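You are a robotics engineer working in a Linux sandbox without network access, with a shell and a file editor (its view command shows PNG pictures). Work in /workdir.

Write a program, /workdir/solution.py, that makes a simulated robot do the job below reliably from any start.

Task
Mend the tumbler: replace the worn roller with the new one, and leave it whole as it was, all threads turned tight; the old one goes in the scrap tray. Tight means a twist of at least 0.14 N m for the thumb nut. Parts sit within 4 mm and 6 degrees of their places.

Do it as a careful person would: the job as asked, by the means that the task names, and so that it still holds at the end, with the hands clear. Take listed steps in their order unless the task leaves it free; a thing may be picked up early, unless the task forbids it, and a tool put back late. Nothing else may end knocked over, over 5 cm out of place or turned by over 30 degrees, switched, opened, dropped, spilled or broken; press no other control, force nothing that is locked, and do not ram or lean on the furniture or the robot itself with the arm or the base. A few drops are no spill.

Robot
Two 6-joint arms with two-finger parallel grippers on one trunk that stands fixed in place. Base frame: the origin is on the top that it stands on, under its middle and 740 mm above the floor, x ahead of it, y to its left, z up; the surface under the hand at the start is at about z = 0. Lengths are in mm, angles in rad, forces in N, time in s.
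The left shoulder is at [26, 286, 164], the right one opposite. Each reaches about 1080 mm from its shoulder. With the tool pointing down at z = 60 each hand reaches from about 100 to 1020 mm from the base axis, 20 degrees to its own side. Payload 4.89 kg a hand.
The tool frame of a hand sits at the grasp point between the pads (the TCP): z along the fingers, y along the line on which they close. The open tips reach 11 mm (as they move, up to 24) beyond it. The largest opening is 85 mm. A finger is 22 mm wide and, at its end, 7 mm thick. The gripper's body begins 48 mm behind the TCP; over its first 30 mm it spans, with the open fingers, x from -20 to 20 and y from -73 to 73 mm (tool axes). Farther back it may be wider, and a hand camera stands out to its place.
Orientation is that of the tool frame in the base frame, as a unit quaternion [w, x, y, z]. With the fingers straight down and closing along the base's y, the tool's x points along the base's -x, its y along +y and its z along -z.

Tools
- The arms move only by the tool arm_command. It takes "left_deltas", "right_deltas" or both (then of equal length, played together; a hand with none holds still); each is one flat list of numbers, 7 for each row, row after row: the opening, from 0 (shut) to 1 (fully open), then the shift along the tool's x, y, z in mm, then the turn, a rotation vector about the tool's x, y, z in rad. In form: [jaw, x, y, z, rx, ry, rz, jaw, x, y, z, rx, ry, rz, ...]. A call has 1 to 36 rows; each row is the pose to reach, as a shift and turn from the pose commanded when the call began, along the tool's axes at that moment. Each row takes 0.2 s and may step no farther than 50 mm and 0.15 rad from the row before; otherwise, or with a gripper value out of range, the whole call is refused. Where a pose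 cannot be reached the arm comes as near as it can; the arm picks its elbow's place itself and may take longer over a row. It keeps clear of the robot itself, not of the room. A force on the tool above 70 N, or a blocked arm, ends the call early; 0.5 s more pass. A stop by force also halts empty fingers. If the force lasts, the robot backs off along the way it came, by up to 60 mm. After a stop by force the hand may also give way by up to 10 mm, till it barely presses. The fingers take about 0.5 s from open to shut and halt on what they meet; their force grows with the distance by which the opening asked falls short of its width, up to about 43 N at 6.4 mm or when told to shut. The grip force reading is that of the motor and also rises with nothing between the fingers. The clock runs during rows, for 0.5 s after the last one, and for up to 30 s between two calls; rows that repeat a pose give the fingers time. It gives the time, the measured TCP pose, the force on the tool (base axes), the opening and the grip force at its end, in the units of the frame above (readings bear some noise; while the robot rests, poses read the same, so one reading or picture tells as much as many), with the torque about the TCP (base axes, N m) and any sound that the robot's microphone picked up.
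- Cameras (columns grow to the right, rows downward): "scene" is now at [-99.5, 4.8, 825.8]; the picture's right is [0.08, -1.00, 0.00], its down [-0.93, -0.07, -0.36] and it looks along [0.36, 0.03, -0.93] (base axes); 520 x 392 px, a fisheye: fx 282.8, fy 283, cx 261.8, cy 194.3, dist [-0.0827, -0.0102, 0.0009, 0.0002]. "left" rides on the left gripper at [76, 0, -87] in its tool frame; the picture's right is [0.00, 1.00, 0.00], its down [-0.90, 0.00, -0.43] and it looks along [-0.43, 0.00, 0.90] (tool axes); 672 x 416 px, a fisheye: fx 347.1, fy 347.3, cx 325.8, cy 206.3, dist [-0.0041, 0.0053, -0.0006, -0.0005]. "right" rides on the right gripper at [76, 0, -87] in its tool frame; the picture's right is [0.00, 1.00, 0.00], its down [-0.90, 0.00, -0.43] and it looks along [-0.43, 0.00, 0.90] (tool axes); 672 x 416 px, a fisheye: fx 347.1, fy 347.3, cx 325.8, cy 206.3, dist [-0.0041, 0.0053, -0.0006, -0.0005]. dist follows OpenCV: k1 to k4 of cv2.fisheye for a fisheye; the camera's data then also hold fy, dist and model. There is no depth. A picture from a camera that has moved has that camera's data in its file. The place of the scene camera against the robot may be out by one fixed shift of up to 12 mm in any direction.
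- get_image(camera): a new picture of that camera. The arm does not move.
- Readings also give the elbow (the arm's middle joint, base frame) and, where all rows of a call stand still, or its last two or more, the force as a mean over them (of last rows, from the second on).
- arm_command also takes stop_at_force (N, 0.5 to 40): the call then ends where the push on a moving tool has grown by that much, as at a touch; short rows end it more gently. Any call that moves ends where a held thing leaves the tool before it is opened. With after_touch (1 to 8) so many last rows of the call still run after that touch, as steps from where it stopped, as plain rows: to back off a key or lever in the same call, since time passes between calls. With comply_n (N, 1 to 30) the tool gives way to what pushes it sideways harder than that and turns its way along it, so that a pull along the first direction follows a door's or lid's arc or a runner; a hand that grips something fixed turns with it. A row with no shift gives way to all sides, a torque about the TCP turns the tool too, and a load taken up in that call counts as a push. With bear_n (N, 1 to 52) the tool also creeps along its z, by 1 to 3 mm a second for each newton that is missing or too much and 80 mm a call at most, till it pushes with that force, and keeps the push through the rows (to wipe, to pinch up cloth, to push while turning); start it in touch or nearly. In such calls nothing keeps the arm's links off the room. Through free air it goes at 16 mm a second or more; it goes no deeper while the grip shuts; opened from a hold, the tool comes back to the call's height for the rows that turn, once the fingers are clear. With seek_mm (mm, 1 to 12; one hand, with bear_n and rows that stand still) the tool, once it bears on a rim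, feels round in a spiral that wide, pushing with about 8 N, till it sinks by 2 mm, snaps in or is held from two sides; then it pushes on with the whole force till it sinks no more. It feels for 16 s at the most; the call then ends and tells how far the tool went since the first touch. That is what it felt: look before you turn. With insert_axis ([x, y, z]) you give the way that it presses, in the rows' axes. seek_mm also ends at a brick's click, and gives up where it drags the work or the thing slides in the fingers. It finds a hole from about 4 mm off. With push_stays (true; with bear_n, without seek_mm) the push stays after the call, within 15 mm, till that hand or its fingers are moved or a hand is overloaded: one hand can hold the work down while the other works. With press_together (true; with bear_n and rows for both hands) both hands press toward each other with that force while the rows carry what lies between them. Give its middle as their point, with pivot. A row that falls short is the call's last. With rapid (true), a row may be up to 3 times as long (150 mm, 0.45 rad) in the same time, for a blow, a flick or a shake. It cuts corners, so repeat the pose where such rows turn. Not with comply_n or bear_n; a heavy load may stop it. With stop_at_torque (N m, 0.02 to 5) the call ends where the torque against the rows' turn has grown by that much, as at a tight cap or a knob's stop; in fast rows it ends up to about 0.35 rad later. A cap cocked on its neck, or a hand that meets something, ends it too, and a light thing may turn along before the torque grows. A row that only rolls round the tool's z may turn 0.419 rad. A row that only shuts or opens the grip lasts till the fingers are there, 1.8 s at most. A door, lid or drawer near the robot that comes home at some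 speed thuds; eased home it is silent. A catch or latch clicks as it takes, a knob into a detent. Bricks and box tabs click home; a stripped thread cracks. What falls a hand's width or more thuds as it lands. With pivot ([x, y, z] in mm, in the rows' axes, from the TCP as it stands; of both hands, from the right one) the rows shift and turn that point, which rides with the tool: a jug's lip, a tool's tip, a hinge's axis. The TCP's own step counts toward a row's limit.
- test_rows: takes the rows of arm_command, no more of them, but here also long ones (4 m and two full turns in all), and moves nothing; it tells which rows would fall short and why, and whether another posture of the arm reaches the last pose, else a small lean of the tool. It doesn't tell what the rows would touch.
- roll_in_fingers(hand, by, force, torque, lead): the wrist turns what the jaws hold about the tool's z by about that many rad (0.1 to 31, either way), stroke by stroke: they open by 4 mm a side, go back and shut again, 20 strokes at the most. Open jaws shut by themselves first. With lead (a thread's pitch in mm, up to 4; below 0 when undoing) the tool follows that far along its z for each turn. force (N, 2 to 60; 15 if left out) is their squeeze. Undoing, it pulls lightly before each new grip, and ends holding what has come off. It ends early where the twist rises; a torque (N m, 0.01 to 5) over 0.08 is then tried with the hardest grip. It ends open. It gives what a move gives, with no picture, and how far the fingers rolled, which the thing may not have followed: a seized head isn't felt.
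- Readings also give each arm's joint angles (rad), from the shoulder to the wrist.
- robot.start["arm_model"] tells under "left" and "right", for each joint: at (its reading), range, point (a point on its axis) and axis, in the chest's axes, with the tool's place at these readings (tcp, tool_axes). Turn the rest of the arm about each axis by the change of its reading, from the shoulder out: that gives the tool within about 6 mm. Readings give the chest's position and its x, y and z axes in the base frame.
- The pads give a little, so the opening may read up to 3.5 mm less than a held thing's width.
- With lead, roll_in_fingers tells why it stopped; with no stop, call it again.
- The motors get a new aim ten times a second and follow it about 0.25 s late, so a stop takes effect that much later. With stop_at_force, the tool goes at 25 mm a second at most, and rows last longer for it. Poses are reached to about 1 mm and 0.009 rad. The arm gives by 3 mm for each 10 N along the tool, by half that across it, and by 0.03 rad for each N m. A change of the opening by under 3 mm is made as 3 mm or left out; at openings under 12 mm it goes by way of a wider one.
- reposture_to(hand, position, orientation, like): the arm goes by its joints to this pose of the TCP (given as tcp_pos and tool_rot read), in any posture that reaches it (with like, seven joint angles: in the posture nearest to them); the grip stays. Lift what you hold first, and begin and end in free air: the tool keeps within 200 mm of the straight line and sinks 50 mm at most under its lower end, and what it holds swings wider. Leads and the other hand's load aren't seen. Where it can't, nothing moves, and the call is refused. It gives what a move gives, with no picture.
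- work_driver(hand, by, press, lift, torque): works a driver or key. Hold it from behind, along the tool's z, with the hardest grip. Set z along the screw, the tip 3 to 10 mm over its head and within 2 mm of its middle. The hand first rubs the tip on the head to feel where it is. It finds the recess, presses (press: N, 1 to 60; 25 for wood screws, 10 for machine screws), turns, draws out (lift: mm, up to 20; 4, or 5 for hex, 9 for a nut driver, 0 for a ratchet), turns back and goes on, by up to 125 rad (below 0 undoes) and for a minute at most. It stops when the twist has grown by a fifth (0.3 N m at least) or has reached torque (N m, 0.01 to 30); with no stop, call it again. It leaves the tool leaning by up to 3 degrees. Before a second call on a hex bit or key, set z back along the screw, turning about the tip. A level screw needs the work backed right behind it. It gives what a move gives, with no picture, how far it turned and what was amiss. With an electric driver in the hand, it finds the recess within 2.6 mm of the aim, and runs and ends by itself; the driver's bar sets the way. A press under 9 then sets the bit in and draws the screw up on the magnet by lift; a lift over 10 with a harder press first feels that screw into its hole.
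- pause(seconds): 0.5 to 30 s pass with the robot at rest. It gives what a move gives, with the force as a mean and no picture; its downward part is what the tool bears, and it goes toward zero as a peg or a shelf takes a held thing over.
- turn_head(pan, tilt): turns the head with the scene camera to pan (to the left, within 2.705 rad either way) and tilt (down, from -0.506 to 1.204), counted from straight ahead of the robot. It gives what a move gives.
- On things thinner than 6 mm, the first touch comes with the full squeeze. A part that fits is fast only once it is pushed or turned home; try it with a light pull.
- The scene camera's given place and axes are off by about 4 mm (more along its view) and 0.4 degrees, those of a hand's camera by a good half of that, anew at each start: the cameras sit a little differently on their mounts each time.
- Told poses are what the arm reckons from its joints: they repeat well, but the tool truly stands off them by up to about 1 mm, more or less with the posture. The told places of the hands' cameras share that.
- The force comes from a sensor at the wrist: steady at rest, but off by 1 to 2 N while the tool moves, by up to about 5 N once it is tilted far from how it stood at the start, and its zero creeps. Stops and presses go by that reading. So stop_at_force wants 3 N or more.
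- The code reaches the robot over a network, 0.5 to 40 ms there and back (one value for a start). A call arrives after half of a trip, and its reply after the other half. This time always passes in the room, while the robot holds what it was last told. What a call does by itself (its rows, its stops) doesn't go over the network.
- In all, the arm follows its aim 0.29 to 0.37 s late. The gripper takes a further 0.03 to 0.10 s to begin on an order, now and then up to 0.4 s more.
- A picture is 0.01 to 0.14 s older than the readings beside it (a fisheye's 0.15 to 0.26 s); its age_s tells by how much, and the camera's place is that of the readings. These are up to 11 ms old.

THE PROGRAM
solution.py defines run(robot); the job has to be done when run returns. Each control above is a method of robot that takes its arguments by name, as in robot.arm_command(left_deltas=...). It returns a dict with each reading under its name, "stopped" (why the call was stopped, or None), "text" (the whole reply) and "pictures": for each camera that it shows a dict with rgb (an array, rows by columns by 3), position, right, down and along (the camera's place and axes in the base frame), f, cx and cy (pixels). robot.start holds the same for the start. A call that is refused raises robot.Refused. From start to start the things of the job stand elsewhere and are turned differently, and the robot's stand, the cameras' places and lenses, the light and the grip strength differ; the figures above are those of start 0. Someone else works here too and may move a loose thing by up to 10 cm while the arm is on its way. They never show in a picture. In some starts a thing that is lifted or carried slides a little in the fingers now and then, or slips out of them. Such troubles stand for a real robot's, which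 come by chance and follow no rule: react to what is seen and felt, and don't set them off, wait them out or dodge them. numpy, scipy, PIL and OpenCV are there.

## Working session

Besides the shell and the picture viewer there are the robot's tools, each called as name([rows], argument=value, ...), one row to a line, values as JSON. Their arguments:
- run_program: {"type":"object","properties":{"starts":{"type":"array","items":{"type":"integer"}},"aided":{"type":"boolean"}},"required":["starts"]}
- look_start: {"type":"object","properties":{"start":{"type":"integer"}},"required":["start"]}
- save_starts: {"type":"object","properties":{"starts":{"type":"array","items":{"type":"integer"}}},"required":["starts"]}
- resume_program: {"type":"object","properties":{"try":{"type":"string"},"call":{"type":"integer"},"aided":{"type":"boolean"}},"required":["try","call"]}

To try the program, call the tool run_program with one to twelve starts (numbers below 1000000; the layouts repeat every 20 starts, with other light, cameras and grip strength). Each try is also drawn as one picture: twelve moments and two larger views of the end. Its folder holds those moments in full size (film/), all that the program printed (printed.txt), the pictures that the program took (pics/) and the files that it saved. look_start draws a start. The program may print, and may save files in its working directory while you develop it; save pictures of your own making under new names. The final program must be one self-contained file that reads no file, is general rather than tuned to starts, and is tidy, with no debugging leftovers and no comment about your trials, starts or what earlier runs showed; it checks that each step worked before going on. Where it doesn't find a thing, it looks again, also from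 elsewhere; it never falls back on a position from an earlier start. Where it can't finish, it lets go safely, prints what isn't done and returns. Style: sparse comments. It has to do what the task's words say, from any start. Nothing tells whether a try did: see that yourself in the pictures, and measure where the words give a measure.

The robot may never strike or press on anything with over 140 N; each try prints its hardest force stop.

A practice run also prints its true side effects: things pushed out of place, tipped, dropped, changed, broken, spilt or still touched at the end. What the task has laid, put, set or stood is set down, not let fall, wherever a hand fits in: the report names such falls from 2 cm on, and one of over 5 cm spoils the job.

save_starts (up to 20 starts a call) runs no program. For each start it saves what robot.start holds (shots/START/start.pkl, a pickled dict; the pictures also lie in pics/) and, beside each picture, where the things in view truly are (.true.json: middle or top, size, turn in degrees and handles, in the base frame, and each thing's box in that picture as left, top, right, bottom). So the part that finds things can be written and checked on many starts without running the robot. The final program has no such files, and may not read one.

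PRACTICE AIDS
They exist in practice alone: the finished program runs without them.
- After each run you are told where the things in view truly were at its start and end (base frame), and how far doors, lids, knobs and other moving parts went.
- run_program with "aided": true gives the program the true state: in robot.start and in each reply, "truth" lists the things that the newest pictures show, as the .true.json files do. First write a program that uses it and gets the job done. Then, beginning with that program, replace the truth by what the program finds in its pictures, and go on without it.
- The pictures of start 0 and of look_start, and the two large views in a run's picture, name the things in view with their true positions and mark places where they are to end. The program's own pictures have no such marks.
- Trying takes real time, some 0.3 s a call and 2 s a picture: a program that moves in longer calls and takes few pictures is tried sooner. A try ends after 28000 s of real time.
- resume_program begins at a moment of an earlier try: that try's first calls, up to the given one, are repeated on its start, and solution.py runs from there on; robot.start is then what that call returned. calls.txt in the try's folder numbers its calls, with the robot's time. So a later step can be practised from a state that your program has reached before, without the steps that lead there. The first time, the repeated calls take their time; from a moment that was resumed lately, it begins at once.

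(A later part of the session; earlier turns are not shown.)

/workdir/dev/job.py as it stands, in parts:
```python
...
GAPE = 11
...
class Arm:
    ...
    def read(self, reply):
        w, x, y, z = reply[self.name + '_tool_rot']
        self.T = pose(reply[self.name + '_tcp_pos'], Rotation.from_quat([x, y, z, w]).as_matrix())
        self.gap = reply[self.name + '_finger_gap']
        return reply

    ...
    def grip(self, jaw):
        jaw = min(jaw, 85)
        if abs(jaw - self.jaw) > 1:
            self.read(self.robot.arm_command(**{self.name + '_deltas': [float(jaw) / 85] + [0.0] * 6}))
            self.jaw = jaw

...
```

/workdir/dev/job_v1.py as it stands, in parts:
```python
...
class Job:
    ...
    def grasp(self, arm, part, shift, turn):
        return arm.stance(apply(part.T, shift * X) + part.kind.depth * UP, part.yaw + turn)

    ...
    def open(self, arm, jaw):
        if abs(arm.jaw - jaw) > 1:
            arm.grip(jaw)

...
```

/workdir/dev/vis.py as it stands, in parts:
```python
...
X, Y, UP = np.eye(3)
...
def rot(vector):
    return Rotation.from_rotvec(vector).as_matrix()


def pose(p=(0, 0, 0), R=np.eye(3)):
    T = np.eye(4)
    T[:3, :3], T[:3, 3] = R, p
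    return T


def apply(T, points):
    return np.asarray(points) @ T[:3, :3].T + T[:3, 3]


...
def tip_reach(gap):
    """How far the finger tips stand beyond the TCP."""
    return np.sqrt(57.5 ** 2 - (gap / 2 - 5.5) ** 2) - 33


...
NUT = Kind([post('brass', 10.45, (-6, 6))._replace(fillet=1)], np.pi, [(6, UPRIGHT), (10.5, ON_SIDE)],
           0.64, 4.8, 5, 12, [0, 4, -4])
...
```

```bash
            way = next((detour for detour in self.detours(way[0], way[-1]) if arm.reaches(detour)), way)
        if arm.go(*way, step=35 if arm.load else 48, turn=0.3, rapid=True):
            raise Setback('the hand met something on its way')

    def detours(self, a, b):
        """Ways over the tumbler's end and round it: a small part that fell into it would be hard to get out."""
        if self.tumbler.under(a[:3]) == self.tumbler.under(b[:3]):
            return []
        if self.tumbler.under(b[:3]):
            return [way[::-1] for way in self.detours(b, a)]
        end, ways = 120 * np.sign(apply(np.linalg.inv(self.tumbler.T), a[:3])[0]), []
        for side in (-80, 80):
            stops = [a[:3]]
            for corner in apply(self.tumbler.T, [[end, 0, a[2]], [end, side, a[2]], [-end, side, a[2]]]):
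                if any(self.tumbler.under(p, 12) for p in np.linspace(stops[-1], b[:3], 30)):
                    stops.append(corner)
            stops = np.array(stops + [b[:3]])
            gone = np.r_[0, np.linalg.norm(np.diff(stops, axis=0), axis=1).cumsum()]
            way = np.c_[stops, a[3:] + np.outer(gone / gone[-1], (b - a)[3:])]
            ways.append((gone[-1] + abs(stops[:, 0] - 280).max(), list(way)))
        return [way for _, way in sorted(ways, key=lambda w: w[0])]

    def make_room(self, busy=None):
        for arm in self.arms:
            if arm is not busy and np.linalg.norm(arm.aim - arm.home) > 1:
                self.travel(arm, arm.home)

    def reaches(self, arm, *targets):
        if any(abs(target[3] - arm.heading(target)) > 2.9 for target in targets):
            return False
        self.make_room(arm)
        legs = zip([arm.aim, *targets], targets)
        return arm.reaches([hand for a, b in legs for hand in arm.route(a, b, self.height(arm)) + [b]])

    # Finding things

    def floor(self, p):
        """The height of what lies under a point."""
        heights = zip(self.fixtures, (DECK_Z, TRAY_FLOOR, TRAY_FLOOR))
        return next((height for fixture, height in heights if fixture.under(p)), 0)

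    def candidates(self, view, thing, centre, radius):
        model = thing.kind.model + [s for t in self.parts if t.parent is thing for s in placed(t.kind.model, t.local)]
        yaws, eye = np.arange(0, thing.kind.turn, np.pi / 30), view.T[:3, 3]
        if thing in self.fixtures:
            return list(islice(search(view, model, centre, radius, yaws), 2))
        hiding, found = self.standing(thing) + view.blockers, []
        ring = np.array([rot(a * UP) @ X for a in np.arange(0, 6.2, 0.26)])[None] * [[[45]], [[60]]]

        def plausible(p, level):
            in_sight = cast(hiding, eye, unit(p - eye)[None]).min() > np.linalg.norm(p - eye)
            on_mat = sample(view.likeness('mat'), view.project(p * LEVEL + ring)).mean() > 0.2
            return in_sight and self.tumbler.under(p) == (level >= DECK_Z) and (self.floor(p) or on_mat)

        areas = [(2, centre, radius)]
        if np.linalg.norm((self.tumbler.p - centre) * LEVEL) < radius + 100:
            areas += [(level, self.tumbler.p, 105) for level in (DECK_Z, 80)]
        for level, *area in areas:
            for rest, tilt in thing.kind.rests:
                lying = pose((level + rest) * UP, tilt)
                poses = (T @ lying for T in islice(search(view, placed(model, lying), *area, yaws), 12))
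                found += islice((T for T in poses if plausible(T[:3, 3], level)), 2)
        return found

    def measure(self, view, thing, T):
        """Fit a loose thing, starting from a guess; returns its support and pose."""
        thing.T, thing.lost = T, False
        if thing in self.fixtures:
            thing.T = pose(thing.p * LEVEL, rot(thing.yaw * UP))
            return fit([view], {thing: slack(8, 8, 0.5, 0.03, 0.03, 5)}, self.things, 8)[0], thing.T
        support, = fit([view], {thing: slack(5, 5, 3, 6, 6, 8)}, self.things, 5)
        for rest, tilt in thing.kind.rests if thing not in (self.new, self.worn) else []:
            R, ray = thing.T[:3, :3], thing.p - view.T[:3, 3]
            lean, drop = R @ tilt.T @ UP, thing.p[2] - rest - self.floor(thing.p)
            if lean[2] > 0.985 and abs(drop) < 4:
                thing.T = pose(thing.p - ray * drop / ray[2], rot(np.cross(lean, UP)) @ R)
                support, = fit([view], {thing: slack(2, 2, 0.1, 0.1, 0.1, 3)}, self.things, 2)
        return support, thing.T

    def sight(self, view, thing, centre=None):
        """Measure a thing where it was last seen or else wherever it has got to; returns whether it is seen."""
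        if thing.parent is self.tumbler:
            return self.sight(view, self.tumbler) and self.measure_seated(view, thing)
        before, lost = thing.local, thing.lost
        centre = thing.p if centre is None else centre
        tries = [] if lost else [self.measure(view, thing, before)]
        if lost or tries[0][0] < thing.kind.sure:
            guesses = self.candidates(view, thing, centre, 220 if lost else 130)
            if thing.kind.turn > np.pi:
                guesses += [T @ pose(R=rot(np.pi * UP)) for T in guesses]
            tries += [(support - 0.03, T) for support, T in (self.measure(view, thing, T) for T in guesses)]
        support, T = max(tries, key=lambda t: t[0], default=(0, None))
        if support < 0.66 * thing.kind.sure:
            thing.local, thing.lost = before, lost
            return False
        flip = thing.kind.turn == np.pi and T[:3, 0] @ before[:3, 0] < 0
        thing.T = T @ pose(R=rot(flip * np.pi * UP))
        return True

    def measure_seated(self, view, part):
        before = part.local
        give = {'barrel': slack(5, 0.5, 1, 0.2, 0.5, 0.5), 'thumb nut': slack(0.3, 0.3, 4, 1, 1, 1),
                'keeper': slack(0.4, 0.4, 2, 0.5, 1, 3)}.get(part.name, slack(2, 0.3, 1, 0.1, 0.5, 0.3))
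        if fit([view], {part: give}, self.things, 4)[0] > 0.55 * part.kind.sure:
            return True
        part.local = before
        return False

    def views(self, arm, spot):
        """Pictures from where the hand is, if that is near a spot, and then from over it with the wrist turned."""
        if np.linalg.norm(arm.aim[:2] - spot[:2]) < 60:
            yield arm.look()
        for turn in (0, 2, -2):
            hand = stance(spot * LEVEL + 190 * UP, arm.heading(spot) + turn)
            if self.reaches(arm, hand):
                self.travel(arm, hand)
                yield arm.look()

    def find(self, arm, thing):
        """Look for a thing at its last place and then all over the table."""
        if thing.parent is self.tumbler:
            if any(self.sight(view, thing) for view in self.views(arm, thing.p)):
                return
            thing.attach(None, lost=True)
        spots = grid([170, 340], [-300, -100, 100, 300], [0]).reshape(-1, 3)
        for spot in [thing.p] + sorted(spots, key=lambda p: np.linalg.norm(p - thing.p)):
            if any(self.sight(view, thing, spot) for view in self.views(arm, spot)):
                return
            thing.lost = True
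        raise GiveUp(f'the {thing.name} is nowhere to be seen')

    def survey(self):
        for arm in self.arms:
            arm.go(raised(arm.aim, arm.home[2]), arm.home, step=45)
        self.robot.turn_head(pan=0, tilt=1.2)
        view = View(self.robot.get_image(camera='scene')['pictures']['scene'])
        for thing in self.fixtures + [self.new]:
            for T in self.candidates(view, thing, 260 * X, 380)[:1]:
                thing.local, thing.lost = T, False

    def calibrate(self, arm):
        """Find how the hand's camera really sits, from views of the tumbler with the wrist turned."""
        self.travel(arm, stance(self.tumbler.p + 240 * UP, arm.heading(self.tumbler.p) - 2))
        views = [arm.look()]
        if not self.sight(views[0], self.tumbler):
            self.find(arm, self.tumbler)
            raise Setback('it stood elsewhere')
        if all(other.mount is None for other in self.arms):
            turned = [self.tumbler.T @ pose(R=rot(a * UP)) for a in (0, np.pi)]
            self.tumbler.T = max((self.measure(views[0], self.tumbler, T) for T in turned), key=lambda t: t[0])[1]
        spot = self.tumbler.p * LEVEL
        for yaw in arm.heading(spot) + np.array([-2, 0, 2]):
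            self.travel(arm, stance(spot + 168 * UP + 15 * rot(yaw * UP) @ X, yaw))
            views.append(arm.look())
        self.tumbler.T = pose(spot, rot(self.tumbler.yaw * UP))
        fit(views, {self.tumbler: slack(10, 10, 0.1, 0.03, 0.03, 5)}, self.things, 9, calibrate=True)
        gives = {self.tumbler: slack(2, 2, 0.1, 0.03, 0.03, 1), self.barrel: slack(5, 0.5, 1, 0.3, 0.3, 0.5),
                 self.worn: slack(2, 0.3, 0.3, 0.05, 0.05, 0.2),
                 **{keeper: slack(0.5, 0.5, 0.3, 0.1, 0.1, 2) for keeper in self.keepers}}
        if fit(views, gives, self.things, 3, calibrate=True)[0] < 0.42:
            raise Setback('the views do not agree')
        arm.mount = views[0].mount

    # Taking things

    def grasps(self, part):
        """Ways to grip a part. One that has fallen over is gripped with the hand tilted, to tip it up again."""
        kind = part.kind
        if part.upright:
            turns = np.arange(kind.ways) * 2 * np.pi / kind.ways
            ways = [(shift, turn, 0) for shift in kind.shifts for turn in turns if not (shift and part.parent)]
        else:
            ways = [(0, k * QUARTER, 0) for k in range(4)]
            ways += [(0, turn, TIP_FROM) for turn in (QUARTER, -QUARTER)
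                     if kind is NUT or rot((part.yaw + turn) * UP) @ X @ part.T[:3, 2] < 0.5]
        body = hull(part.solids()[:1])
        return [Grasp(*way, np.ptp(body @ rot((part.yaw + way[1]) * UP) @ Y)) for way in ways]

    def hand_on(self, arm, part, grasp):
        hand = arm.stance(apply(part.T, grasp.shift * rot(grasp.turn * UP) @ X), part.yaw + grasp.turn, grasp.pitch)
        hand[:3] -= (tip_reach(grasp.width) - part.kind.bite) * tool_pose(hand)[:3, 2]
        return hand

    def options(self, part):
        """Costs and grasps, best first; from 10 on, a grasp is blocked or has failed before."""
        solids, options = self.standing(part), []
        points = hull(solids)
        for grasp in self.grasps(part):
            hand = self.hand_on(self.right, part, grasp)
            gripper = placed(gripper_model(min(grasp.width + GAPE, 85)), tool_pose(hand + 3 * RISE))
            room = min(clearance(solids, hull(gripper)), clearance(gripper, points))
            tried = sum(np.linalg.norm(hand[:2] - old[:2]) < 10 and abs(wrap(hand[3] - old[3], np.pi)) < 0.4
                        and hand[4] == old[4] for old in self.failed)
            cost = max(0, 2 - room) + 0.3 * abs(wrap(hand[3])) + 0.05 * abs(grasp.shift)
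            options.append((cost + 3 * (not part.upright and not grasp.pitch) + 10 * (tried + (room < -1)), grasp))
        return sorted(options)

    def choose(self, part, onward):
        """The best arm and grasp that reach the part and, if it is to go `onward`, its seat."""
        options, seat = self.options(part), self.tumbler.T @ part.seat
        arms = self.arms[::-1] if part in (self.new, self.worn) else self.arms
        for arm, (_, grasp) in sorted(product(arms, options), key=lambda o: o[1][0] + 8 * arms.index(o[0])):
            stops = [self.hand_on(arm, part, grasp)]
            if onward and part.kind is not NUT:
                stops.append(arm.stance(seat[:3, 3] + 15 * UP, bearing(seat[:3, 0]) + grasp.turn))
            if self.reaches(arm, *stops):
                return arm, grasp
        raise GiveUp(f'no hand reaches the {part.name}')

    def approach(self, part, onward=False):
        """Lower the open fingers around a part; returns the arm."""
        for _ in range(5):
            (arm, grasp), planned = self.choose(part, onward), part.T
            hand = self.hand_on(arm, part, grasp)
            self.travel(arm, hand)
            self.find(arm, part)
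            if np.allclose(arm.aim[:2], hand[:2]) and abs((part.T - planned) * [30, 30, 30, 1]).max() < 10:
                break
        else:
            raise Setback('it does not keep still')
        hand, arm.grasp = self.hand_on(arm, part, grasp), grasp
        arm.grip(grasp.width + GAPE)
        self.travel(arm, hand)
        if arm.feel(hand + 5 * RISE):
            self.failed.append(hand)
            raise Setback('the fingers met something')
        if part.parent is None:
            seen = part.T
            support, T = self.measure(arm.look(), part, seen)
            if np.linalg.norm((T - seen)[:3, 3]) > 6 or support < 0.5 * part.kind.sure:
                part.T = seen
                self.failed.append(hand)
                raise Setback('it is not between the fingers')
            hand = self.hand_on(arm, part, grasp)
            arm.go(raised(hand, arm.aim[2]))
        if arm.feel(hand, step=1.5, force=4):
            arm.go(arm.aim + RISE)
        self.failed.append(hand)
        return arm

    def take(self, part, onward=False):
        arm = self.approach(part, onward)
        if part.kind is NUT and part.parent:
            self.slack_nuts.add(part)
            if 'come off' not in arm.roll(-1):
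                raise Setback('it does not come off')
            part.T = pose(apply(arm.T, (tip_reach(arm.gap) - NUT.bite) * UP))
        arm.grip(0)
        if not 0.85 * arm.grasp.width - 1 < arm.gap < arm.grasp.width + 3.5:
            raise Setback('the fingers did not close on it')
        parent, start = part.parent, arm.aim
        part.attach(arm)
        arm.load = part
        R = part.local[:3, :3]
        across = R[:, abs(R[1]).argmax()]
        part.local = pose(part.local[:3, 3] * [1, 0, 1], rot(np.cross(across * np.sign(across[1]), Y)) @ R)
        if arm.feel(start + (part.kind.entry + 5) * RISE, step=3, force=12):
            arm.feel(start, step=3)
            self.release(arm, parent)
            raise Setback('it is caught')
        self.amiss.discard(part)
        self.failed = []
        return arm

    # Putting things

    def release(self, arm, parent):
        arm.load.attach(parent)
        arm.load = None
        self.withdraw(arm)

    def withdraw(self, arm):
        if arm.aim[2] < self.height(arm) - 1:
            arm.grip(max(arm.jaw, arm.gap + GAPE * (arm.jaw == 0)))
            arm.go(raised(arm.aim, self.height(arm)), step=15)

    def free_spot(self, arm, tray):
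        """The hand pose that lays the load in a tray, near its own spot and with room for the fingers."""
        part, pitch = arm.load, TIP_TO if arm.grasp.pitch else arm.level()
        (x, y, _), axes = tray.kind.model[0].half - 5, rot(tray.yaw * UP)
        solids, options = self.standing(tray), []
        for turn in np.arange(4) * QUARTER:
            tool = tool_pose(arm.carrying(np.zeros(3), turn, pitch))
            body = hull(placed(part.kind.model, tool @ part.local))
            height = TRAY_FLOOR - body[:, 2].min()
            points = np.r_[body, hull(placed(gripper_model(min(arm.grasp.width + GAPE, 85)), tool))] + height * UP
            low = points[points[:, 2] < 2 * tray.kind.model[1].half[2] + 2]
            (x0, y0, _), (x1, y1, _) = low.min(0), low.max(0)
            offsets = grid(np.arange(-x - x0, x - x1, 6), np.arange(-y - y0, y - y1, 4), [0]).reshape(-1, 3)
            spots = offsets @ axes.T + tray.p * LEVEL
            room = clearance(solids, spots[:, None] + points[points[:, 2] < 110][::3] @ axes.T)
            costs = np.linalg.norm(offsets[:, :2] - part.spot, axis=1) + 25 * np.maximum(0, 3 - room)
            costs += 25 * np.maximum(0, arm.NEAREST - np.linalg.norm(spots - arm.base, axis=1))
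            for hand in self.failed:
                costs += 100 * (np.linalg.norm(spots[:, :2] - hand[:2], axis=1) < 30)
            yaw = tray.yaw + turn
            options += [(costs[k] + 20 * abs(wrap(yaw)), *arm.carrying(spots[k] + height * UP, yaw, pitch))
                        for k in costs.argsort()[:100:20]]
        for _, *hand in sorted(options):
            if self.reaches(arm, np.array(hand)):
                return np.array(hand)
        raise GiveUp(f'the hand does not reach the {tray.name}')

    def lay(self, arm):
        part = arm.load
        tray = self.scrap if part is self.worn else self.tray
        if tray.lost:
            self.find(arm, tray)
        self.travel(arm, self.free_spot(arm, tray))
        self.find(arm, tray)
        hand = self.free_spot(arm, tray)
        self.travel(arm, hand)
        if arm.feel(hand + 10 * RISE) or not arm.feel(hand - 8 * RISE, step=1.2, force=3.5):
            self.failed.append(hand)
            raise Setback('it does not come to rest in the tray')
        self.release(arm, None)
        part.lost = bool(arm.grasp.pitch)
        self.find(arm, part)

    def seat(self, arm):
        part = arm.load
        rest = pose((part.kind is NUT) * THREAD * UP) @ part.seat

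        def hand():
            goal = self.tumbler.T @ rest
            yaw = 0 if part.kind is NUT else arm.measured()[3] + bearing(goal[:3, 0]) - part.yaw
            return arm.carrying(goal[:3, 3], yaw, arm.level())

        for _ in range(4):
            planned = hand()
            self.travel(arm, planned)
            view = arm.look()
            if not self.sight(view, self.tumbler):
                self.find(arm, self.tumbler)
                continue
            self.check_hold(view, part)
            goal = hand()
            if np.linalg.norm(goal[:2] - planned[:2]) > 8:
                continue
            arm.go(raised(goal, arm.aim[2]))
            if arm.feel(goal + (part.kind.entry + 4) * RISE):
                continue
            arm.feel(goal - 3 * RISE, step=1.2, force=4)
            for seek in ({}, {'seek_mm': 3}):
                arm.go(arm.aim, bear_n=8, **seek)
                if arm.aim[2] < goal[2] + 1.5:
                    self.release(arm, self.tumbler)
                    part.local = rest
                    return
            arm.feel(goal + (part.kind.entry + 5) * RISE, step=3, force=15)
        raise Setback('it does not go home')

    def check_hold(self, view, part):
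        """Follow a part that has slid in the fingers."""
        before = part.local
        if part is not self.barrel:
            if fit([view], {part: slack(1.5, 0.2, 3, 0.3, 4, 0.4)}, self.things, 6)[0] < 0.55 * part.kind.sure:
                part.local = before

    def check_seat(self, arm, part):
        rest = part.local
        self.amiss.add(part)
        for view in self.views(arm, part.p):
            if self.sight(view, part):
                off = np.linalg.inv(rest) @ part.local
                axis = 2 if part.kind is NUT else 0
                if np.linalg.norm(off[:3, 3]) < 2.5 and abs(off[axis, axis]) > np.cos(0.07):
                    self.amiss.discard(part)
                    return
            part.local = rest
        raise Setback('it does not sit right')

    # The steps

    def locate(self, part):
        self.find(self.left if part.p[1] > 100 else self.right, part)

    def remove(self, part):
        self.lay(part.parent if part.parent in self.arms else self.take(part))

    def install(self, part):
        arm = self.take(part, onward=True)
        if arm.grasp.pitch or not part.upright:
            return
        self.seat(arm)
        self.check_seat(arm, part)

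    def tighten(self, nut):
        arm = self.approach(nut)
        if nut.parent is None:
            return
        self.amiss.add(nut)
        tight = 'rose to the torque' in arm.roll(1, torque=TWIST)
        self.withdraw(arm)
        nut.local = nut.seat
        self.check_seat(arm, nut)
        if not tight:
            raise Setback('it is not tight')
        self.slack_nuts.discard(nut)

    def next_step(self):
        """What is to be done as things stand; None once all is done."""
        seated = [part for part in self.parts if part.parent is self.tumbler]
        strays = [part for part in self.parts if part.parent is None and self.tumbler.under(part.p)]
        steps = [(self.calibrate, arm) for arm in self.arms[::-1] if arm.mount is None]
        steps += [(self.remove, arm.load) for arm in self.arms if arm.load]
        steps += [(self.locate, part) for part in self.parts if part.lost]
        steps += [(self.remove, part) for part in seated if part in self.amiss]
        steps += [(self.remove, part) for part in strays if not seated or self.options(part)[0][0] < 10]
        if strays or self.worn in seated:
            steps += [(self.remove, part) for part in seated]
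        if not self.scrap.under(self.worn.p):
            steps.append((self.remove, self.worn))
        for part in (self.new, *self.keepers, *self.nuts, self.barrel):
            if part not in seated:
                steps.append((self.install, part))
            if part in self.slack_nuts:
                steps.append((self.tighten, part))
        return steps

    def mend(self):
        self.survey()
        setbacks = 0
        for _ in range(70):
            steps = self.next_step()
            if not steps:
                return
            step, thing = steps[0]
            try:
                for arm in self.arms:
                    if not arm.load:
                        self.withdraw(arm)
                step(thing)
                self.failed = []
            except (Setback, self.robot.Refused) as trouble:
                print(f'{step.__name__} {thing.name}: {trouble}')
                setbacks += 1
                if setbacks > 20:
                    break
        raise GiveUp('too many tries have failed')

    def clear_away(self):
        """Set down whatever is still held and take the hands back."""
        for arm in self.arms:
            with suppress(Setback, GiveUp, self.robot.Refused):
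                if arm.load:
                    arm.feel(arm.aim - (arm.aim[2] - 15) * RISE)
                    self.release(arm, None)
                self.withdraw(arm)
                self.travel(arm, arm.home)


def run(robot):
    job = Job(robot)
    try:
        job.mend()
        print('The tumbler is mended.')
    except (GiveUp, Setback, robot.Refused) as trouble:
        print(f'Stopped: {trouble}. Not done:', ', '.join(f'{step.__name__} {t.name}' for step, t in job.next_step()))
    job.clear_away()
E
sed -i 's/^from itertools import islice/from contextlib import suppress\nfrom itertools import islice, product/' vis.py
cat > dbg.py <<'E'


# ======== development hooks
import sys, pickle, time, traceback, random
np.set_printoptions(suppress=True, linewidth=250, precision=1)
LOG, CUR, STATE = [], {}, {}
DROP = globals().get('DROP_RATE', 0)
def _hook(cls, name, before=None, after=None):
    f = getattr(cls, name)
    def g(self, *a, **k):
        if before: before(self, *a, **k)
        r = f(self, *a, **k)
        if after: after(r, self, *a, **k)
        return r
    g.__name__ = name
    setattr(cls, name, g)
_TN = {'tumbler': 'rock tumbler base', 'barrel': 'tumbler barrel', 'keeper': 'bearing keeper', 'parts tray': 'steel parts tray'}
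def _err(t):
    c = [x for x in CUR.get('truth') or [] if x['name'] == _TN.get(t.name, t.name) and 'centre' in x]
    if not c: return ''
    p = apply(t.T, [5, 0, 51] if t.name == 'tumbler' else [5, 0, 0] if 'roller' in t.name else [0, 0, 7] if t.name == 'parts tray' else [0, 0, 14] if 'tray' in t.name else [0, 0, 0])
    x = min(c, key=lambda x: np.linalg.norm(x['centre'] - p))
    dy = np.degrees(wrap(t.yaw - np.radians(x['yaw'] + 90 * (t.name in ('keeper', 'parts tray'))), t.kind.turn))
    return 'err %s %.0f tilt %.0f/%s' % (p - x['centre'], 0 if t.kind is NUT else dy, np.degrees(np.arccos(np.clip(t.T[2, 2], -1, 1))), x.get('tilt'))
def _read(r, self, reply):
    CUR['t'] = reply['t']
    lines = [l[:150] for l in reply['text'].split('\n') if l and not l.startswith(('left_', 'right_', 'chest', 'head', 't:', 'stopped', 'truth', 'Picture', 'picture')) and 'joints allow' not in l]
    if reply.get('stopped') or (lines and not reply.get('pictures')):
        print('   %.0f %s %s f %s gap %.1f | %s %s' % (reply['t'], self.name[0], self.T[:3, 3], np.array(reply[self.name + '_ft_force']), self.gap, (reply['stopped'] or '')[:60].replace('stopped in ', '').replace('the force on the tool changed by as much as', 'F').replace(' hand)', ')'), lines or ''))
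_hook(Arm, 'read', after=_read)
def _look(view, self):
    r = CUR['img']; CUR['truth'] = r.get('truth'); job = STATE['job']
    LOG.append(dict(r['pictures'][self.name], hand=self.name, p=self.T[:3, 3], R=self.T[:3, :3], gap=self.gap, truth=r.get('truth'), mount=view.mount, tag=CUR.get('tag'), t=CUR['t'],
                    world=[(t.local, getattr(t.parent, 'name', None), t.lost) for t in job.fixtures + job.parts]))
_hook(Arm, 'look', after=_look)
_fit = fit
def fit(views, slacks, *a, **k):
    r = _fit(views, slacks, *a, **k); CUR.setdefault('q', []).append(round(float(r[0]), 2)); return r
def _q():
    q = CUR.pop('q', []); return q if len(q) < 6 else q[:2] + ['..', len(q), max(q)]
def _sight(r, self, view, thing, *a, **k):
    print('  %.0f #%d sight %s %s q %s %s %s' % (CUR['t'], len(LOG) - 1, thing.name, r, _q(), thing.local[:3, 3], _err(thing)))
_hook(Job, 'sight', after=_sight)
_hook(Job, 'check_hold', after=lambda r, s, v, t: print('  hold', t.name, _q(), t.local[:3, 3], 'pitch %.1f' % np.degrees(t.parent.level()), _err(t)))
_hook(Job, 'approach', after=lambda a, s, t, *o: print('  #%d around' % (len(LOG) - 1), t.name, a.name, _q(), 'yaw %.2f' % a.aim[3], np.array(a.grasp), _err(t)))
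_hook(Job, 'take', after=lambda a, s, t, **o: print('  took', t.local[:3, 3], 'gap', a.gap))
_hook(Job, 'calibrate', after=lambda r, s, a: print('calibrated', a.name, _q(), a.mount[:3, 3], _err(s.tumbler)))
def _next(r, s):
    if r: CUR['tag'] = r[0][0].__name__ + ' ' + r[0][1].name; print('%.0f == %s' % (CUR['t'], CUR['tag']))
_hook(Job, 'next_step', after=_next)
_hook(Job, 'release', before=lambda s, a, parent: print('  release at', (np.linalg.inv(parent.T) @ a.load.T)[:3, 3] if parent else a.load.p))
def _go(self, *targets, **o):
    if o.get('stop_at_force') == 4 and self.load: CUR['goal'] = targets[-1] + 3 * RISE
    if o.get('rapid') and self.load and CUR.get('drops', 0) < DROP_MAX and np.linalg.norm(targets[-1][:2] - self.aim[:2]) > 40 and RNG.random() < DROP * DROP_WEIGHT.get(self.load.name, 1):
        pts = self.path(targets, 35, 0.3)[:30]; k = RNG.randrange(len(pts)); pts = pts[:k + 3]
        rows = self.rows(pts); v = rows[self.name + '_deltas']
        for i in range(k, len(pts)): v[7 * i] = (self.grasp.width + 12) / 85
        print('INJECTED drop', self.load.name, pts[k]); CUR['drops'] = CUR.get('drops', 0) + 1
        self.read(self.robot.arm_command(**rows, rapid=True)); self.aim = self.measured(); self.jaw = self.grasp.width + 12
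        self.load.attach(None, lost=True); self.load = None
        raise Setback('injected drop')
def _went(r, self, *targets, **o):
    if 'goal' in CUR and self.load and 'bear_n' in o: print('  bear', 'seek' if 'seek_mm' in o else '', (self.measured() - CUR['goal']) * [1, 1, 1, 57, 57])
_hook(Arm, 'go', before=_go, after=_went)
DROP_MAX, DROP_WEIGHT = globals().get('DROP_MAX', 4), globals().get('DROP_WEIGHT', {})
_init, _run = Job.__init__, run
def _job(self, robot): STATE['job'] = self; _init(self, robot)
Job.__init__ = _job
def run(robot):
    global RNG
    RNG = random.Random(str(robot.start['left_tcp_pos']) + str(robot.start['pictures']['scene']['rgb'].sum()) + globals().get('SEED', ''))
    out = sys.stdout; sys.stdout = open('out.txt', 'w', buffering=1)
    class Spy:
        def __getattr__(self, n): return getattr(robot, n)
        def get_image(self, **k):
            CUR['img'] = r = robot.get_image(**k); return r
    try:
        CUR['t'] = 0; _run(Spy())
    except Exception:
        traceback.print_exc(file=sys.stdout); print('CRASH', file=out)
    finally:
        pickle.dump(LOG, open('log.pkl', 'wb'))
        sys.stdout = out
        print(*[l[:70] for l in open('out.txt').read().split('\n') if l.startswith(('Stopped', 'The tumbler', 'remove', 'install', 'tighten', 'locate', 'calibrate '))][-6:], sep='; ')
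E
cat > mk.sh <<'E'
cd /workdir/dev; if [ "$1" = final ]; then cat vis.py job.py > ../solution.py; else (cat vis.py job.py; echo; echo "$1"; cat dbg.py) > ../solution.py; fi; python -c "import sys; sys.path.insert(0,'..'); import solution" && wc -l ../solution.py; awk 'length>120{print FILENAME": "FNR" long"}' vis.py job.py
E
sed -i 's/for t,(local,parent) in zip(job.fixtures+job.parts,l\[.world.\]):/for t,(local,parent,*lost) in zip(job.fixtures+job.parts,l["world"]):\n        t.lost=bool(lost and lost[0]) or local is None; local=np.eye(4) if local is None else local/' tl.py
sh mk.sh; python -m pyflakes --version; python -m pylint --version
```

```text
1169 ../solution.py
python3.13: No module named pyflakes
python3.13: No module named pylint
```

```bash
cd /workdir/dev; python - <<'E'
s=open('job.py').read()
s=s.replace("""            arm.grip(max(arm.jaw, arm.gap + GAPE * (arm.jaw == 0)))
""","""            arm.grip(arm.jaw or arm.grasp.width + GAPE)
""")
s=s.replace("""            part.T = pose(apply(arm.T, (tip_reach(arm.gap) - NUT.bite) * UP))
""","""            part.T = pose(apply(arm.T, (tip_reach(arm.gap) - NUT.bite) * UP))
        if part.kind is NUT and part.upright:
            part.T = pose(part.p, rot(arm.aim[3] * UP))
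""")
s=s.replace("if onward and part.kind is not NUT:","if onward and part.upright and part.kind is not NUT:")
open('job.py','w').write(s)
E
sh mk.sh
```

```text
1171 ../solution.py
```

run_program(starts=[0,7,2,19], aided=true)

```text
start 0: the program ran to its end; ended at 1230 s after 320 calls; force stops 0; side effects: none; picture: runs/013_start0/film.png
truly, at the start (base frame, mm): rock tumbler base middle [397.0, -76.0, 51.0], turned -136.0 degrees; black idle roller middle [416.0, -89.0, 70.0], turned -136.0 degrees; new roller middle [219.0, 15.0, 12.0], turned -86.0 degrees; bearing keeper middle [445.0, -29.0, 83.0], turned -135.0 degrees; bearing keeper middle [357.0, -116.0, 83.0], turned -136.0 degrees; tumbler barrel middle [401.0, -73.0, 101.0], turned -136.0 degrees; thumb nut middle [445.0, -29.0, 97.0], turned -136.0 degrees; thumb nut middle [357.0, -116.0, 97.0], turned -136.0 degrees; worn roller middle [382.0, -60.0, 70.0], turned -136.0 degrees; scrap tray top [401.0, 165.0, 4.0], turned -90.0 degrees; leaflet middle [620.0, -50.0, 133.0], turned -90.0 degrees; purple amethyst sprig middle [488.0, -490.0, 36.0], turned -90.0 degrees; orange carnelian sprig middle [427.0, -490.0, 36.0], turned -90.0 degrees; scrap tray middle [401.0, 165.0, 14.0], turned -90.0 degrees; red garnet sprig middle [488.0, -550.0, 36.0], turned -90.0 degrees; orange carnelian sprig middle [366.0, -490.0, 36.0], turned -90.0 degrees
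truly, at the end (base frame, mm): rock tumbler base middle [396.0, -77.0, 51.0], turned -136.0 degrees; black idle roller middle [415.0, -90.0, 70.0], turned -136.0 degrees; new roller middle [380.0, -61.0, 70.0], turned -136.0 degrees; bearing keeper middle [445.0, -29.0, 83.0], turned -137.0 degrees; bearing keeper middle [355.0, -116.0, 83.0], turned -135.0 degrees; tumbler barrel middle [400.0, -73.0, 100.0], turned -136.0 degrees; thumb nut middle [444.0, -30.0, 97.0], turned 162.0 degrees; thumb nut middle [355.0, -116.0, 97.0], turned -161.0 degrees; worn roller middle [400.0, 169.0, 16.0], turned 90.0 degrees; scrap tray top [401.0, 165.0, 4.0], turned -90.0 degrees; orange carnelian sprig middle [427.0, -490.0, 36.0], turned -90.0 degrees; orange carnelian sprig middle [366.0, -490.0, 36.0], turned -90.0 degrees; purple amethyst sprig middle [488.0, -490.0, 36.0], turned -90.0 degrees; green aventurine sprig middle [305.0, -490.0, 36.0], turned -90.0 degrees; green aventurine sprig middle [427.0, -550.0, 36.0], turned -90.0 degrees; yellow citrine sprig middle [366.0, -550.0, 36.0], turned -90.0 degrees
remove thumb nut: it does not come off; The tumbler is mended.

start 7: the program ran to its end; ended at 1181 s after 319 calls; force stops 0; side effects: none; picture: runs/013_start7/film.png
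truly, at the start (base frame, mm): rock tumbler base middle [238.0, -20.0, 51.0], turned -53.0 degrees; black idle roller middle [253.0, -3.0, 70.0], turned -53.0 degrees; new roller middle [267.0, 244.0, 12.0], turned 90.0 degrees; bearing keeper middle [198.0, 34.0, 83.0], turned -53.0 degrees; bearing keeper middle [272.0, -66.0, 83.0], turned -53.0 degrees; tumbler barrel middle [235.0, -16.0, 101.0], turned -53.0 degrees; thumb nut middle [198.0, 34.0, 97.0], turned -53.0 degrees; thumb nut middle [272.0, -66.0, 97.0], turned -53.0 degrees; worn roller middle [220.0, -33.0, 70.0], turned -53.0 degrees; scrap tray top [401.0, 165.0, 4.0], turned -90.0 degrees; leaflet middle [615.0, -107.0, 133.0], turned -88.0 degrees; scrap tray middle [401.0, 165.0, 14.0], turned -90.0 degrees; roller cradle middle [309.0, 197.0, 13.0], turned -88.0 degrees; steel parts tray middle [351.0, -295.0, 7.0], turned -90.0 degrees
truly, at the end (base frame, mm): rock tumbler base middle [235.0, -23.0, 51.0], turned -54.0 degrees; black idle roller middle [250.0, -5.0, 70.0], turned -54.0 degrees; new roller middle [218.0, -37.0, 70.0], turned -54.0 degrees; bearing keeper middle [196.0, 31.0, 83.0], turned -51.0 degrees; bearing keeper middle [269.0, -69.0, 83.0], turned -51.0 degrees; tumbler barrel middle [233.0, -19.0, 100.0], turned -54.0 degrees; thumb nut middle [269.0, -69.0, 97.0], turned -72.0 degrees; worn roller middle [400.0, 167.0, 16.0], turned 90.0 degrees; scrap tray top [401.0, 165.0, 4.0], turned -90.0 degrees; orange carnelian sprig middle [427.0, -490.0, 36.0], turned -90.0 degrees; orange carnelian sprig middle [366.0, -490.0, 36.0], turned -90.0 degrees; purple amethyst sprig middle [488.0, -490.0, 36.0], turned -90.0 degrees; green aventurine sprig middle [305.0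, -490.0, 36.0], turned -90.0 degrees; green aventurine sprig middle [427.0, -550.0, 36.0], turned -90.0 degrees; yellow citrine sprig middle [366.0, -550.0, 36.0], turned -90.0 degrees; red garnet sprig middle [488.0, -550.0, 36.0], turned -90.0 degrees
install new roller: the fingers met something; The tumbler is mended.

start 2: the program ran to its end; ended at 1217 s after 311 calls; force stops 0; side effects: none; picture: runs/013_start2/film.png
truly, at the start (base frame, mm): rock tumbler base middle [190.0, 2.0, 51.0], turned -66.0 degrees; black idle roller middle [208.0, 15.0, 70.0], turned -66.0 degrees; new roller middle [198.0, 231.0, 16.0], turned -44.0 degrees; bearing keeper middle [162.0, 63.0, 83.0], turned -66.0 degrees; bearing keeper middle [213.0, -50.0, 83.0], turned -66.0 degrees; tumbler barrel middle [188.0, 6.0, 101.0], turned -66.0 degrees; thumb nut middle [213.0, -50.0, 97.0], turned -66.0 degrees; worn roller middle [170.0, -7.0, 70.0], turned -66.0 degrees; scrap tray top [351.0, 215.0, 4.0], turned -90.0 degrees; leaflet middle [559.0, -24.0, 133.0], turned -86.0 degrees; scrap tray middle [351.0, 215.0, 14.0], turned -90.0 degrees; label feeder middle [272.0, 665.0, 38.0], turned -90.0 degrees; address label middle [232.0, 665.0, 75.0], turned -90.0 degrees; roller cradle middle [245.0, 196.0, 13.0], turned -105.0 degrees
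truly, at the end (base frame, mm): rock tumbler base middle [187.0, 0.0, 51.0], turned -66.0 degrees; black idle roller middle [206.0, 13.0, 70.0], turned -66.0 degrees; new roller middle [167.0, -10.0, 70.0], turned -66.0 degrees; bearing keeper middle [160.0, 61.0, 83.0], turned -66.0 degrees; bearing keeper middle [210.0, -53.0, 83.0], turned -65.0 degrees; tumbler barrel middle [186.0, 3.0, 100.0], turned -66.0 degrees; thumb nut middle [210.0, -52.0, 97.0], turned 108.0 degrees; worn roller middle [350.0, 217.0, 16.0], turned 90.0 degrees; scrap tray top [351.0, 215.0, 4.0], turned -90.0 degrees; purple amethyst sprig middle [438.0, -440.0, 36.0], turned -90.0 degrees; orange carnelian sprig middle [377.0, -440.0, 36.0], turned -90.0 degrees; red garnet sprig middle [438.0, -500.0, 36.0], turned -90.0 degrees; green aventurine sprig middle [377.0, -500.0, 36.0], turned -90.0 degrees; orange carnelian sprig middle [316.0, -440.0, 36.0], turned -90.0 degrees; yellow citrine sprig middle [316.0, -500.0, 36.0], turned -90.0 degrees; orange carnelian sprig middle [377.0, -560.0, 36.0], turned -90.0 degrees
The tumbler is mended.

start 19: the program ran to its end; ended at 67 s after 55 calls; force stops 0; side effects: none; picture: runs/013_start19/film.png
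truly, at the start (base frame, mm): rock tumbler base middle [225.0, -81.0, 51.0], turned -131.0 degrees; black idle roller middle [245.0, -92.0, 70.0], turned -131.0 degrees; new roller middle [116.0, 141.0, 12.0], turned -109.0 degrees; bearing keeper middle [269.0, -30.0, 83.0], turned -131.0 degrees; bearing keeper middle [188.0, -125.0, 83.0], turned -131.0 degrees; tumbler barrel middle [229.0, -78.0, 101.0], turned -131.0 degrees; thumb nut middle [269.0, -30.0, 97.0], turned -131.0 degrees; thumb nut middle [188.0, -125.0, 97.0], turned -131.0 degrees; worn roller middle [209.0, -67.0, 70.0], turned -131.0 degrees; scrap tray top [301.0, 165.0, 4.0], turned -90.0 degrees; leaflet middle [509.0, 24.0, 133.0], turned -88.0 degrees; purple amethyst sprig middle [388.0, -490.0, 36.0], turned -90.0 degrees; orange carnelian sprig middle [327.0, -490.0, 36.0], turned -90.0 degrees; steel parts tray middle [251.0, -295.0, 7.0], turned -90.0 degrees; red garnet sprig middle [388.0, -550.0, 36.0], turned -90.0 degrees; leaflet middle [530.0, -600.0, 133.0], turned -90.0 degrees
truly, at the end (base frame, mm): rock tumbler base middle [225.0, -81.0, 51.0], turned -131.0 degrees; black idle roller middle [245.0, -92.0, 70.0], turned -131.0 degrees; new roller middle [116.0, 141.0, 12.0], turned -109.0 degrees; bearing keeper middle [269.0, -30.0, 83.0], turned -131.0 degrees; bearing keeper middle [188.0, -125.0, 83.0], turned -131.0 degrees; tumbler barrel middle [228.0, -77.0, 100.0], turned -131.0 degrees; thumb nut middle [269.0, -30.0, 97.0], turned -131.0 degrees; thumb nut middle [188.0, -125.0, 97.0], turned -131.0 degrees; worn roller middle [208.0, -67.0, 70.0], turned -131.0 degrees; scrap tray top [301.0, 165.0, 4.0], turned -90.0 degrees; purple amethyst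 sprig middle [388.0, -490.0, 36.0], turned -90.0 degrees; orange carnelian sprig middle [327.0, -490.0, 36.0], turned -90.0 degrees; red garnet sprig middle [388.0, -550.0, 36.0], turned -90.0 degrees; green aventurine sprig middle [327.0, -550.0, 36.0], turned -90.0 degrees; orange carnelian sprig middle [266.0, -490.0, 36.0], turned -90.0 degrees; leaflet middle [530.0, -600.0, 133.0], turned -90.0 degrees
Stopped: the hand does not reach the parts tray. Not done: remove barr
```

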